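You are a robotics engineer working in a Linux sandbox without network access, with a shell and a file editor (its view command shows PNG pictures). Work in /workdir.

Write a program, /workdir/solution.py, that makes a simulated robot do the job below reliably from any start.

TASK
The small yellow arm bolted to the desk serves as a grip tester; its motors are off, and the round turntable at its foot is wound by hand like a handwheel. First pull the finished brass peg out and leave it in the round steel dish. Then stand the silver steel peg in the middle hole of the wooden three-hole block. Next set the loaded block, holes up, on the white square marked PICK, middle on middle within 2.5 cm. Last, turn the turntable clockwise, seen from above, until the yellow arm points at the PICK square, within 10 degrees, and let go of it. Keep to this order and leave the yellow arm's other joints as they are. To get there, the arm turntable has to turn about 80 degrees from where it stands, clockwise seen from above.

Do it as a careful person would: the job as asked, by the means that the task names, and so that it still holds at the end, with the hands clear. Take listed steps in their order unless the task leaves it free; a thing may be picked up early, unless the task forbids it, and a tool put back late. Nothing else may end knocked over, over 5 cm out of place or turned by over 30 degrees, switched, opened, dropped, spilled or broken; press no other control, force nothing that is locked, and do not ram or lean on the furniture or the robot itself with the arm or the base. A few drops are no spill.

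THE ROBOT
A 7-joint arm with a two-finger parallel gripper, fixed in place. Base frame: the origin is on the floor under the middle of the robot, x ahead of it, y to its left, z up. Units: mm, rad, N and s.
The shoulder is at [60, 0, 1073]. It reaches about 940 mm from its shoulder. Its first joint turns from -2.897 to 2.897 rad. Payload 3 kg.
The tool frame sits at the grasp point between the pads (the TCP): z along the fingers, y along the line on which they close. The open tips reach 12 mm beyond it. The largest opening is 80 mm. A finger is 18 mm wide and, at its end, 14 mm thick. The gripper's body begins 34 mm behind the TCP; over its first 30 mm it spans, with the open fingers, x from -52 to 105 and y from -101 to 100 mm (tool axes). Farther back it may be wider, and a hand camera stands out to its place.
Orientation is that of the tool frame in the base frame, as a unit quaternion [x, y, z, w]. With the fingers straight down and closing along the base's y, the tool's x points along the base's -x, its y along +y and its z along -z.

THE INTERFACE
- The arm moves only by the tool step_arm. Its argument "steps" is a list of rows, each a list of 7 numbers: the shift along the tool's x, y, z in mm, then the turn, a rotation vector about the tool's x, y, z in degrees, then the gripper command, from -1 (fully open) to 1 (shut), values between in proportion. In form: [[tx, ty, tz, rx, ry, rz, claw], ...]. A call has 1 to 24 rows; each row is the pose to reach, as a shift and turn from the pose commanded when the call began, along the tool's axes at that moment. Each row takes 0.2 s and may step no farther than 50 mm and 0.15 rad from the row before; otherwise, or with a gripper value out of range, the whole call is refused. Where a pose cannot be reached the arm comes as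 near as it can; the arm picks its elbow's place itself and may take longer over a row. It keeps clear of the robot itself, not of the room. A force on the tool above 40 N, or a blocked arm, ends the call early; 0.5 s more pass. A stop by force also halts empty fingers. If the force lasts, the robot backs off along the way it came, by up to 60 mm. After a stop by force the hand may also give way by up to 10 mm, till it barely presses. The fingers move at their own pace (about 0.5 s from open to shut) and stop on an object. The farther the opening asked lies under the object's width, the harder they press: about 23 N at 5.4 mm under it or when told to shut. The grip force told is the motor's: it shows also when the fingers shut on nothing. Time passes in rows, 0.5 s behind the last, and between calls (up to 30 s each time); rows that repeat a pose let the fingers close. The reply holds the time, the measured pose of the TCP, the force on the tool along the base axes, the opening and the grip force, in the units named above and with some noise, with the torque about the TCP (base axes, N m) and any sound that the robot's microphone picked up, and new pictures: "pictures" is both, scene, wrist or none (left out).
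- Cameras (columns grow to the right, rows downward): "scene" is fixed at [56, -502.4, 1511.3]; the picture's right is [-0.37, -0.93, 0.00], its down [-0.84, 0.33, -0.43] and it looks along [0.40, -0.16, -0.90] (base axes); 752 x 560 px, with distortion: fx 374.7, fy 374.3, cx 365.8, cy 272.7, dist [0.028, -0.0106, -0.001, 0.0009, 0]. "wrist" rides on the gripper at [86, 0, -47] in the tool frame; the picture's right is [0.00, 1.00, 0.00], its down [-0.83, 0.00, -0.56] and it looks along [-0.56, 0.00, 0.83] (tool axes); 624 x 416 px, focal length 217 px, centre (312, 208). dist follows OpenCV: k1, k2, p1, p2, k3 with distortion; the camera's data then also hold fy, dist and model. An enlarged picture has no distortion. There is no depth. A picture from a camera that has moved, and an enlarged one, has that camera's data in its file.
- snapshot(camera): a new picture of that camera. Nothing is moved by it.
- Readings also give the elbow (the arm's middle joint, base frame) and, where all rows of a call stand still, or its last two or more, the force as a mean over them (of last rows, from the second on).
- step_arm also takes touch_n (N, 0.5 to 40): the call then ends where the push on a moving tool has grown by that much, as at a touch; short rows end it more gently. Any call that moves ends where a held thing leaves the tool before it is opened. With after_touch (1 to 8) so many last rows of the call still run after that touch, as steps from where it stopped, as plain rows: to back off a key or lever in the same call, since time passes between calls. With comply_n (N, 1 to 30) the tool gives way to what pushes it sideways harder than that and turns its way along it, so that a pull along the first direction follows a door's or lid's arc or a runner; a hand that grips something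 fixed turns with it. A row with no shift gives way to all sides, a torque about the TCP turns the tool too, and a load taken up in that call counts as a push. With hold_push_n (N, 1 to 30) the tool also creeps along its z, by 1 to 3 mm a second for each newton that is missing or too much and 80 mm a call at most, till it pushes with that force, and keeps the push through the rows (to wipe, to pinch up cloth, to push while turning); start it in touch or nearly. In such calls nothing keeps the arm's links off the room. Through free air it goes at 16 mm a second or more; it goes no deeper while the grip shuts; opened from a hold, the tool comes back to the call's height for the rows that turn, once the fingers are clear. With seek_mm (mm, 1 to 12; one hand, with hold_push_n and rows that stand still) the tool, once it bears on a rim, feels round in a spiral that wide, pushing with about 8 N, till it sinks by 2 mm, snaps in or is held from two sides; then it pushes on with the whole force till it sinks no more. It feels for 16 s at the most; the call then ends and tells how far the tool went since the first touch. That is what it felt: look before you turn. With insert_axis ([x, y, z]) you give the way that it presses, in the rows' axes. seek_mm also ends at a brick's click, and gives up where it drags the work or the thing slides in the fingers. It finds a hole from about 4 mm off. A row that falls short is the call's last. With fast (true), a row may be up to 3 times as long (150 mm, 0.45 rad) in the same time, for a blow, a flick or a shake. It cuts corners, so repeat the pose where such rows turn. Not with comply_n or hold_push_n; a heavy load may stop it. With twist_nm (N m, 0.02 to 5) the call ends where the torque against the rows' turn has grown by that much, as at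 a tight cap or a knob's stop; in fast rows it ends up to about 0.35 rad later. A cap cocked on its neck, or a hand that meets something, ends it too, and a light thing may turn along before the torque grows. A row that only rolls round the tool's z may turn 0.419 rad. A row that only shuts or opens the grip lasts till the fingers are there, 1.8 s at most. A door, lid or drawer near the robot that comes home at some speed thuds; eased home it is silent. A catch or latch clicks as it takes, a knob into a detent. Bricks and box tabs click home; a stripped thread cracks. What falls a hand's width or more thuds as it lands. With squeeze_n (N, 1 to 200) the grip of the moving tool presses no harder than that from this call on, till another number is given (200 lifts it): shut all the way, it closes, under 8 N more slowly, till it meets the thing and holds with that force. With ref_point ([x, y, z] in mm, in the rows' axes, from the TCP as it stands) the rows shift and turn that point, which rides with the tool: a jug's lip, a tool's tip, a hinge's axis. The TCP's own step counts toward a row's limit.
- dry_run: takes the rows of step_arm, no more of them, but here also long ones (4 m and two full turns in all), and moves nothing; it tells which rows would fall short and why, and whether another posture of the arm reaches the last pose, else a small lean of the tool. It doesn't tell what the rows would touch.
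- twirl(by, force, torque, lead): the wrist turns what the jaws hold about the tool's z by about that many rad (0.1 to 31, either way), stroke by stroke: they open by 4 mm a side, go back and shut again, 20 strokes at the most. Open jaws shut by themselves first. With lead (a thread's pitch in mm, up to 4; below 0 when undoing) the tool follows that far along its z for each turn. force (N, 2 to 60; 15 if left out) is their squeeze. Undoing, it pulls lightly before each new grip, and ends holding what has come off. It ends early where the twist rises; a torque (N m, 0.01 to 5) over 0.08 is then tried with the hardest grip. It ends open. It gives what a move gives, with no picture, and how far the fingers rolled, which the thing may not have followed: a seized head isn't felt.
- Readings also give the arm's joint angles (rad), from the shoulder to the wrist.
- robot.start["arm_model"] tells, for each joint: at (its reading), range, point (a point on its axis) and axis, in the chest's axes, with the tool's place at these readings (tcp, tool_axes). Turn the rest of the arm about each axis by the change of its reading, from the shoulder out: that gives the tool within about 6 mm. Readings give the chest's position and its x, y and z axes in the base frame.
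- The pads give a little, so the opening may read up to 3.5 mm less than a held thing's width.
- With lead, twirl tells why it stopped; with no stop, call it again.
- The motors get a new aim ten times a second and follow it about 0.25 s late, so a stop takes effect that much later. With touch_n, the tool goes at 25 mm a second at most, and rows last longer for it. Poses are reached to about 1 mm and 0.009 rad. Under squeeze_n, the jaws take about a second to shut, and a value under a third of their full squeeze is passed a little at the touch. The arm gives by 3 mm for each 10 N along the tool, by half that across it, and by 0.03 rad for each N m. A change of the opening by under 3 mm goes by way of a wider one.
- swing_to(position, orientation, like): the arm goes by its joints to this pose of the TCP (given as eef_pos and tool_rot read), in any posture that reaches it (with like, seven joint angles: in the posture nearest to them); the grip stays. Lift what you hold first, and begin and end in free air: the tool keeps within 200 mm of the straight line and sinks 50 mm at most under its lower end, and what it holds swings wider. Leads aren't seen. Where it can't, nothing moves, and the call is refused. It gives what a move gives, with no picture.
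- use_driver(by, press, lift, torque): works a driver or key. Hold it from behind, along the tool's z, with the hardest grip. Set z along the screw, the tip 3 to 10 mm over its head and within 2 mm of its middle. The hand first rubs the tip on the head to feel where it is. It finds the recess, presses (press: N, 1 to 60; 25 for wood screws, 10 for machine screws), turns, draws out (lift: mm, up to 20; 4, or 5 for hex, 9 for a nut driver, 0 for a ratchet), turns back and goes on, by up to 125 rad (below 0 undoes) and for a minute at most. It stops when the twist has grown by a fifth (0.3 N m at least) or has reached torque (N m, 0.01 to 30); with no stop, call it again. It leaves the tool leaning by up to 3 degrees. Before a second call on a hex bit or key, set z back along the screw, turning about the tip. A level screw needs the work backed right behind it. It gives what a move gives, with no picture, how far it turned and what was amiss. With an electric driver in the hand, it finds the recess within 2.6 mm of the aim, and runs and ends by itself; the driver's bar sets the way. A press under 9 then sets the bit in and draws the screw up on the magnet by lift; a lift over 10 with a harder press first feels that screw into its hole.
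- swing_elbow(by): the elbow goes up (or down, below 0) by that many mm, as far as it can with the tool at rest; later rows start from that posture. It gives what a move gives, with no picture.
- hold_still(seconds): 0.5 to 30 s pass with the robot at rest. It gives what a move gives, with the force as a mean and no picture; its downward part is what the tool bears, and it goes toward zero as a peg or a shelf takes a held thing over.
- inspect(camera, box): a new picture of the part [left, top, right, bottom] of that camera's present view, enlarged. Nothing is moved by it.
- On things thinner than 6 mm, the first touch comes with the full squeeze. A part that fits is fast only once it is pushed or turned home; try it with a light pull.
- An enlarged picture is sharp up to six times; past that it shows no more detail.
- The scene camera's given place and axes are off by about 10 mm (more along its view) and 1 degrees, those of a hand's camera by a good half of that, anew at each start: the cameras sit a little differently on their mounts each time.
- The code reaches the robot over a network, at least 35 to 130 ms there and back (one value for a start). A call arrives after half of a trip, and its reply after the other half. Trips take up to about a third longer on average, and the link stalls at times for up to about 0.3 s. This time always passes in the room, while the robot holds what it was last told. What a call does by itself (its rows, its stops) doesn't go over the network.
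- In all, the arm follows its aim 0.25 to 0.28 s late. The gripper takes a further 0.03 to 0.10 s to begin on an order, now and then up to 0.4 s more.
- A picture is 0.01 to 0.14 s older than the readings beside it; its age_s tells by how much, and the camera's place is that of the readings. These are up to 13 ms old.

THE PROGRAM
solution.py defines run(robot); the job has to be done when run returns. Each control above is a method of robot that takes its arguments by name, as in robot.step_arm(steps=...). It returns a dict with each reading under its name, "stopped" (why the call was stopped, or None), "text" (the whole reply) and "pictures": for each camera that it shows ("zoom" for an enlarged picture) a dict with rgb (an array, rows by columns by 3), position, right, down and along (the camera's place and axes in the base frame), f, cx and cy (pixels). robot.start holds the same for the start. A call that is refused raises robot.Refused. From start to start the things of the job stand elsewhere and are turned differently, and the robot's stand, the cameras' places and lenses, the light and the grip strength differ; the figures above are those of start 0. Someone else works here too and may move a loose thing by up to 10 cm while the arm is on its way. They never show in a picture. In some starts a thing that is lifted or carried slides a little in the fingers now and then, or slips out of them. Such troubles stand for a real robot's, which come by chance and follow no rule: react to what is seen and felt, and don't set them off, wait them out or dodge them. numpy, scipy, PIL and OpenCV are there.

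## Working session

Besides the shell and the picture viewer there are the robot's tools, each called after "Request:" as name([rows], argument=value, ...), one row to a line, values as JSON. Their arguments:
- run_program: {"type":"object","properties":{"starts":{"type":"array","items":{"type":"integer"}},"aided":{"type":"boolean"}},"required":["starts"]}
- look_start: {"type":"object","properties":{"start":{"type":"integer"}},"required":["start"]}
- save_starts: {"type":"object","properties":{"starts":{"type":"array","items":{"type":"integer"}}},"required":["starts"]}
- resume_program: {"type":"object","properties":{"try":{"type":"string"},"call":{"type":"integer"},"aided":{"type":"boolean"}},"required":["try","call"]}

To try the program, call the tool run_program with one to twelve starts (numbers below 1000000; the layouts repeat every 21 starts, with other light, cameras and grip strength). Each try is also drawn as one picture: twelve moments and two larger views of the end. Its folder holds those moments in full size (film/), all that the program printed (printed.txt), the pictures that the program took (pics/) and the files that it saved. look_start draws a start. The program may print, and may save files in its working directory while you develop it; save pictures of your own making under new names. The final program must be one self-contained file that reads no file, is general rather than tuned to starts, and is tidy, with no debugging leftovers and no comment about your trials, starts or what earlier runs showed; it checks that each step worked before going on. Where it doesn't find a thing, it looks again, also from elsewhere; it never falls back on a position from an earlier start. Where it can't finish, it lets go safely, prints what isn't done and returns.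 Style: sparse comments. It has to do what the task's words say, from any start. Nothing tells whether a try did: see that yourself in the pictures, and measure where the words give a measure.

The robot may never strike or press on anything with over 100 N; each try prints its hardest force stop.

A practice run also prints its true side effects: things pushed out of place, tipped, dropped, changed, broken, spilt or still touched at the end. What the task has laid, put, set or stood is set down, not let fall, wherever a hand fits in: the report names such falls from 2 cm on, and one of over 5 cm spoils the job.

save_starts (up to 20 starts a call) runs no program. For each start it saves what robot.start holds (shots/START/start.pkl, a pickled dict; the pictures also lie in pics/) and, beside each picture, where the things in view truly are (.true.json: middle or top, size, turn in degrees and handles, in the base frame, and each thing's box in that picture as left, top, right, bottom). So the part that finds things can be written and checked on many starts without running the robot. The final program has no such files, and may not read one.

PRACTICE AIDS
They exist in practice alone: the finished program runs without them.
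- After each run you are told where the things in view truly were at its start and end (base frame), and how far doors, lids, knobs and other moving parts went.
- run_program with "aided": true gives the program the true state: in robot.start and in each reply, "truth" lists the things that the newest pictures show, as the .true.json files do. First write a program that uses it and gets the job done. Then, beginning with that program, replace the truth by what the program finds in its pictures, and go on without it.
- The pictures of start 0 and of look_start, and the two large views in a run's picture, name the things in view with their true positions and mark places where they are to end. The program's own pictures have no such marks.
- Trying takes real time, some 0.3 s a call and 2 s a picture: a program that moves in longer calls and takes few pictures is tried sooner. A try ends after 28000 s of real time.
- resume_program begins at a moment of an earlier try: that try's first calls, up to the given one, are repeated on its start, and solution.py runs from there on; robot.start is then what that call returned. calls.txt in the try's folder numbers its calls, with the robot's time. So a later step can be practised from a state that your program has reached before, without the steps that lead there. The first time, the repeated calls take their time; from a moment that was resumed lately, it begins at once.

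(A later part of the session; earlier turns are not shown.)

Request:
resume_program(try="runs/032_start137", call=120)

```text
start 137: the program ran to its end; ended at 1173 s after 720 calls; force stops 1, the hardest at 40 N; side effects: peg block is still touched; picture: runs/034_start137/film.png
truly, at the start (base frame, mm): brass peg middle [498.0, 71.0, 796.0], turned -90.0 degrees; steel parts dish middle [746.0, 248.0, 777.0], turned -29.0 degrees; steel peg middle [540.0, 310.0, 790.0], turned -90.0 degrees; peg hole b top [498.0, 21.0, 766.0], turned -90.0 degrees; peg block middle [498.0, 21.0, 773.0], turned -90.0 degrees; pick sticker top [670.0, 80.0, 760.0], turned -90.0 degrees; arm turntable middle [900.0, 80.0, 852.0], turned to 80.0 degrees (shut 0.0, open 90.0); test cube middle [555.0, -164.0, 772.0], turned -71.0 degrees; test cube middle [563.0, -236.0, 772.0], turned -57.0 degrees; test cube middle [563.0, -92.0, 772.0], turned -85.0 degrees; test cube middle [555.0, -20.0, 772.0], turned -99.0 degrees; cross screwdriver middle [575.0, -380.0, 775.0], turned -86.0 degrees; left gripper jaw middle [836.0, -128.0, 924.0], slid to 0.0 (shut 0.0, open 21.0); arm wrist link middle [862.0, -133.0, 963.0], turned to 90.0 degrees (shut 0.0, open 90.0); forearm link middle [872.0, -79.0, 998.0], turned to 55.0 degrees (shut 0.0, open 120.0)
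truly, at the end (base frame, mm): brass peg middle [756.0, 247.0, 778.0], turned -90.0 degrees; steel parts dish middle [746.0, 248.0, 777.0], turned -29.0 degrees; steel peg middle [498.0, -5.0, 796.0], turned -93.0 degrees; peg hole b top [498.0, -6.0, 766.0], turned -92.0 degrees; peg block middle [498.0, -6.0, 773.0], turned -92.0 degrees; pick sticker top [670.0, 80.0, 760.0], turned -90.0 degrees; arm turntable middle [900.0, 80.0, 852.0], turned to 80.0 degrees (shut 0.0, open 90.0); test cube middle [555.0, -20.0, 772.0], turned -99.0 degrees; emergency stop knob middle [640.0, 330.0, 836.0], slid to 0.0 (shut 0.0, open 7.0); left gripper jaw middle [836.0, -128.0, 924.0], slid to 0.0 (shut 0.0, open 21.0); upper arm link middle [891.0, 30.0, 948.0], turned to 35.0 degrees (shut 0.0, open 85.0); cross screwdriver middle [575.0, -380.0, 775.0], turned -86.0 degrees
truly, parts that move: arm turntable turns from 0 (shut) to 90 (open) degrees: 80 at the start, 80 to 80 on the way, 80 at the end; left gripper jaw slides from 0 (shut) to 21 (open) mm: 0 at the start, 0 to 0 on the way, 0 at the end; arm wrist link turns from 0 (shut) to 90 (open) degrees: 90 at the start, 90 to 90 on the way, 90 at the end; forearm link turns from 0 (shut) to 120 (open) degrees: 55 at the start, 55 to 55 on the way, 55 at the end; upper arm link turns from 0 (shut) to 85 (open) degrees: 35 at the start, 35 to 35 on the way, 35 at the end; emergency stop knob slides from 0 (shut) to 7 (open) mm: 0 at the start, 0 to 0 on the way, 0 at the end; bench scale tare button slides from 0 (shut) to 2 (open) mm: -0 at the start, -0 to -0 on the way, -0 at the end; right gripper jaw slides from 0 (shut) to 21 (open) mm: 0 at the start, 0 to 0 on the way, 0 at the end
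58 plain stopped in row 1: the force on the tool passed its limit at 40 N (the  [-1.8, 1.6, 2.3] 50.0
plain stops 1.0 of 120 time, width, force [ 1.65 49.89 34.95] [ 0.9 49.5 34.3] [ 2.  50.4 35.7]
slow stops 0.0 of 120 time, width, force [ 1.65 49.93 34.96] [ 1.6 49.4 34.2] [ 2.1 50.6 35.8]
```

```bash
cd /workdir && cat > solution.py <<'E'
import numpy as np, itertools
def run(robot):
    rng=np.random.default_rng(1); y=0
    res={}
    for k in range(20):
      for mode,th in itertools.product((200,150),(6,10,16,24)):
        ny=np.clip(y+rng.choice([-1,1])*rng.uniform(.3,1.5),-3,3)
        robot.step_arm(steps=[[0,0,0,0,0,0,-.8]]*2+[[0,float(ny-y),0,0,0,0,-.8]],squeeze_n=200); y=ny
        s=1 if len(res.get('n',[]))%2 else -1; res.setdefault('n',[]).append(0)
        o=robot.step_arm(steps=[[s*.05*i,0,0,0,0,0,1] for i in range(1,5)],squeeze_n=mode,touch_n=th)
        res.setdefault((mode,th),[]).append(bool(o['stopped']))
    for m,r in res.items(): print(m,sum(r),len(r))
E
```

```text
(no output)
```

Request:
resume_program(try="runs/032_start137", call=120)

```text
start 137: the program ran to its end; ended at 653 s after 320 calls; force stops 2, the hardest at 40 N; side effects: peg block is still touched; picture: runs/035_start137/film.png
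truly, at the start (base frame, mm): brass peg middle [498.0, 71.0, 796.0], turned -90.0 degrees; steel parts dish middle [746.0, 248.0, 777.0], turned -29.0 degrees; steel peg middle [540.0, 310.0, 790.0], turned -90.0 degrees; peg hole b top [498.0, 21.0, 766.0], turned -90.0 degrees; peg block middle [498.0, 21.0, 773.0], turned -90.0 degrees; pick sticker top [670.0, 80.0, 760.0], turned -90.0 degrees; arm turntable middle [900.0, 80.0, 852.0], turned to 80.0 degrees (shut 0.0, open 90.0); test cube middle [555.0, -164.0, 772.0], turned -71.0 degrees; test cube middle [563.0, -236.0, 772.0], turned -57.0 degrees; test cube middle [563.0, -92.0, 772.0], turned -85.0 degrees; test cube middle [555.0, -20.0, 772.0], turned -99.0 degrees; cross screwdriver middle [575.0, -380.0, 775.0], turned -86.0 degrees; left gripper jaw middle [836.0, -128.0, 924.0], slid to 0.0 (shut 0.0, open 21.0); arm wrist link middle [862.0, -133.0, 963.0], turned to 90.0 degrees (shut 0.0, open 90.0); forearm link middle [872.0, -79.0, 998.0], turned to 55.0 degrees (shut 0.0, open 120.0)
truly, at the end (base frame, mm): brass peg middle [756.0, 247.0, 778.0], turned -90.0 degrees; steel parts dish middle [746.0, 248.0, 777.0], turned -29.0 degrees; steel peg middle [495.0, -4.0, 796.0], turned -90.0 degrees; peg hole b top [495.0, -4.0, 766.0], turned -89.0 degrees; peg block middle [495.0, -4.0, 773.0], turned -89.0 degrees; pick sticker top [670.0, 80.0, 760.0], turned -90.0 degrees; arm turntable middle [900.0, 80.0, 852.0], turned to 80.0 degrees (shut 0.0, open 90.0); test cube middle [555.0, -20.0, 772.0], turned -99.0 degrees; emergency stop knob middle [640.0, 330.0, 836.0], slid to 0.0 (shut 0.0, open 7.0); left gripper jaw middle [836.0, -128.0, 924.0], slid to 0.0 (shut 0.0, open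 21.0); upper arm link middle [891.0, 30.0, 948.0], turned to 35.0 degrees (shut 0.0, open 85.0)
truly, parts that move: arm turntable turns from 0 (shut) to 90 (open) degrees: 80 at the start, 80 to 80 on the way, 80 at the end; left gripper jaw slides from 0 (shut) to 21 (open) mm: 0 at the start, 0 to 0 on the way, 0 at the end; arm wrist link turns from 0 (shut) to 90 (open) degrees: 90 at the start, 90 to 90 on the way, 90 at the end; forearm link turns from 0 (shut) to 120 (open) degrees: 55 at the start, 55 to 55 on the way, 55 at the end; emergency stop knob slides from 0 (shut) to 7 (open) mm: 0 at the start, 0 to 0 on the way, 0 at the end; upper arm link turns from 0 (shut) to 85 (open) degrees: 35 at the start, 35 to 35 on the way, 35 at the end
n 0 160
(200, 6) 1 20
(200, 10) 1 20
(200, 16) 0 20
(200, 24) 0 20
(150, 6) 0 20
(150, 10) 0 20
(150, 16) 0 20
(150, 24) 1 20
```

```bash
cd /workdir && cp /tmp/final_v2.py solution.py && cmp solution.py runs/032_start146/solution.py && cmp solution.py runs/031_start126/solution.py && echo "solution.py is the tested file" && python3 - <<'E'
import cv2,numpy as np,glob,os
for s in(133,134):
    fs=sorted(glob.glob(f'/workdir/runs/031_start{s}/pics/*_zoom.png'),key=lambda f:int(os.path.basename(f).split('_')[0]))[7:]
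    ims=[cv2.putText(cv2.resize(cv2.imread(f),(260,173)),f'{s}:'+os.path.basename(f)[:3],(4,16),0,.55,(0,255,0),2) for f in fs]
    while len(ims)%6: ims.append(ims[0]*0)
    sheet=np.vstack([np.hstack(ims[k:k+6]) for k in range(0,len(ims),6)])
    cv2.imwrite('/workdir/dev/%s.png'%('a' if s==133 else 'b'),sheet)
E
```

```text
solution.py is the tested file
```

View /workdir/dev/a.png

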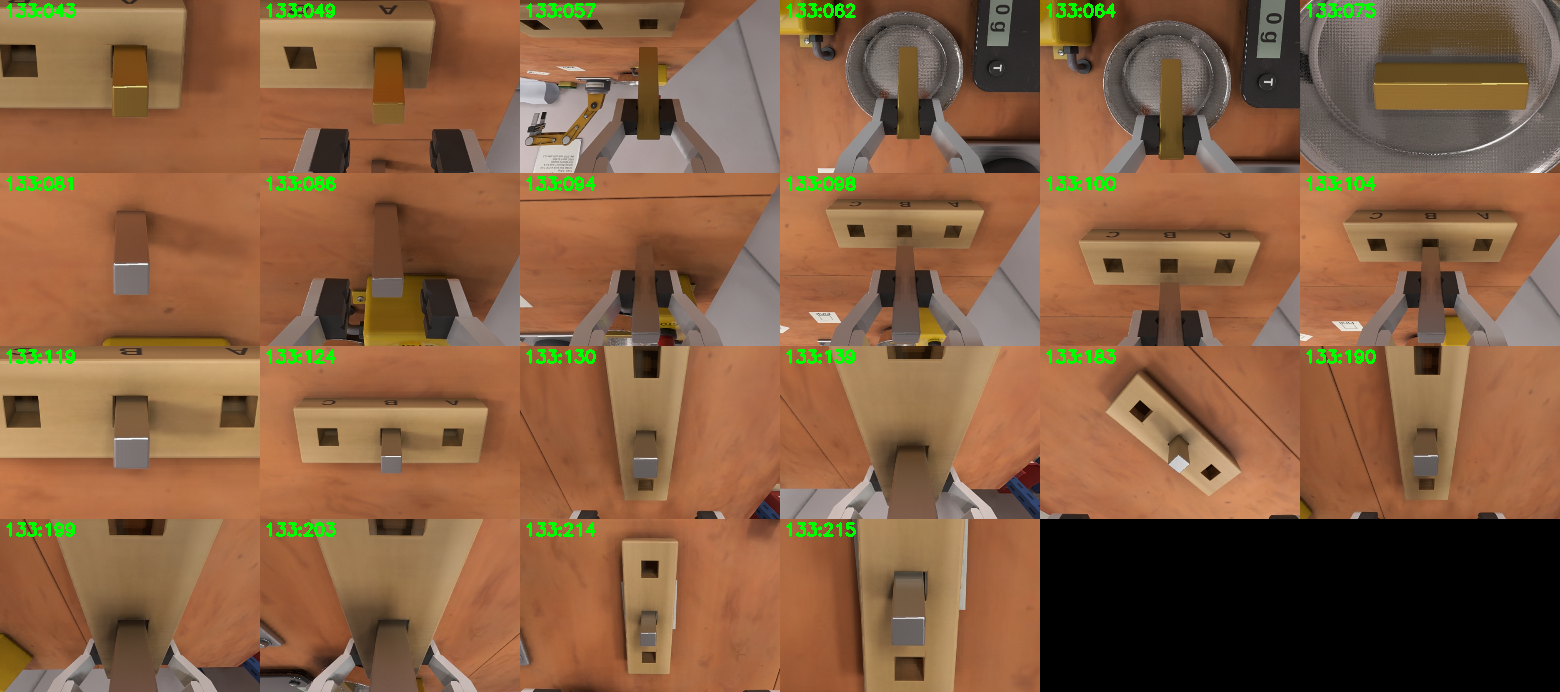

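View /workdir/dev/b.png

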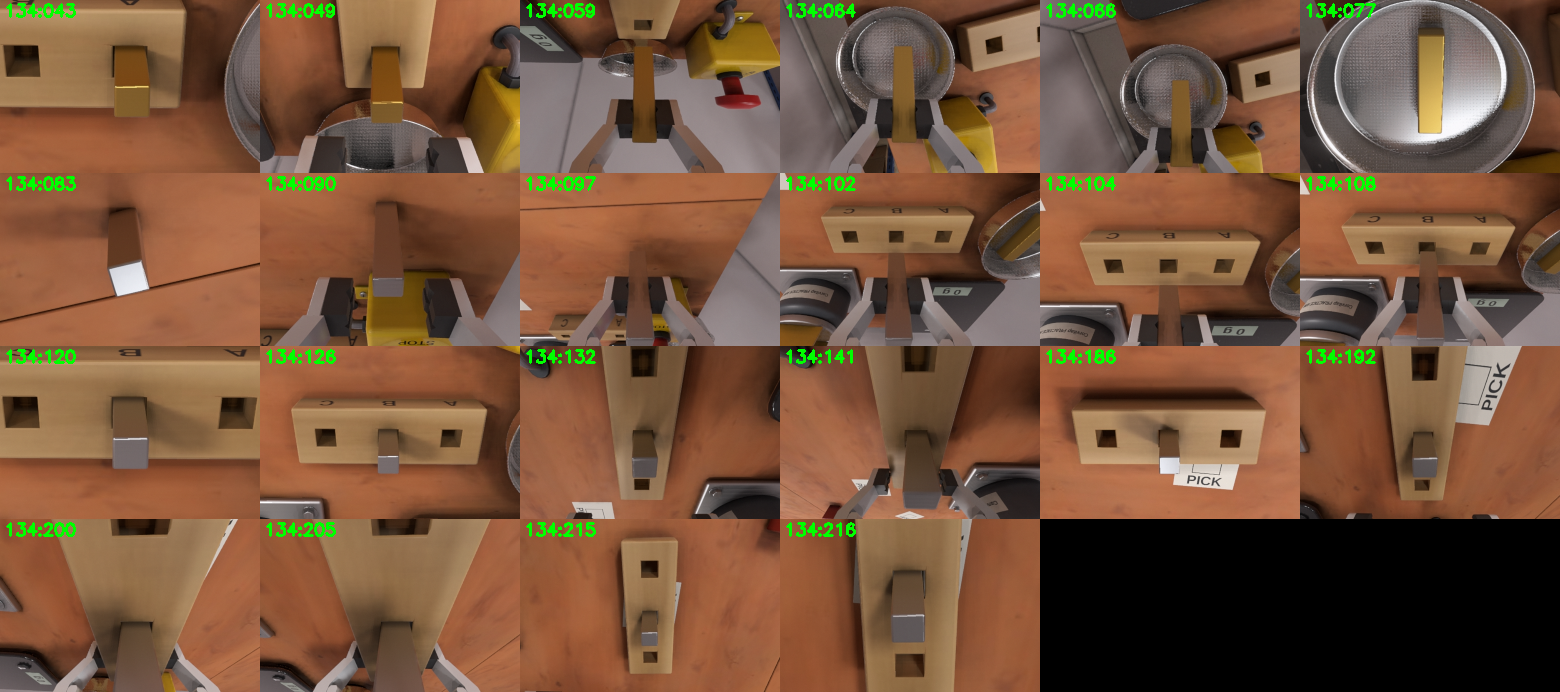

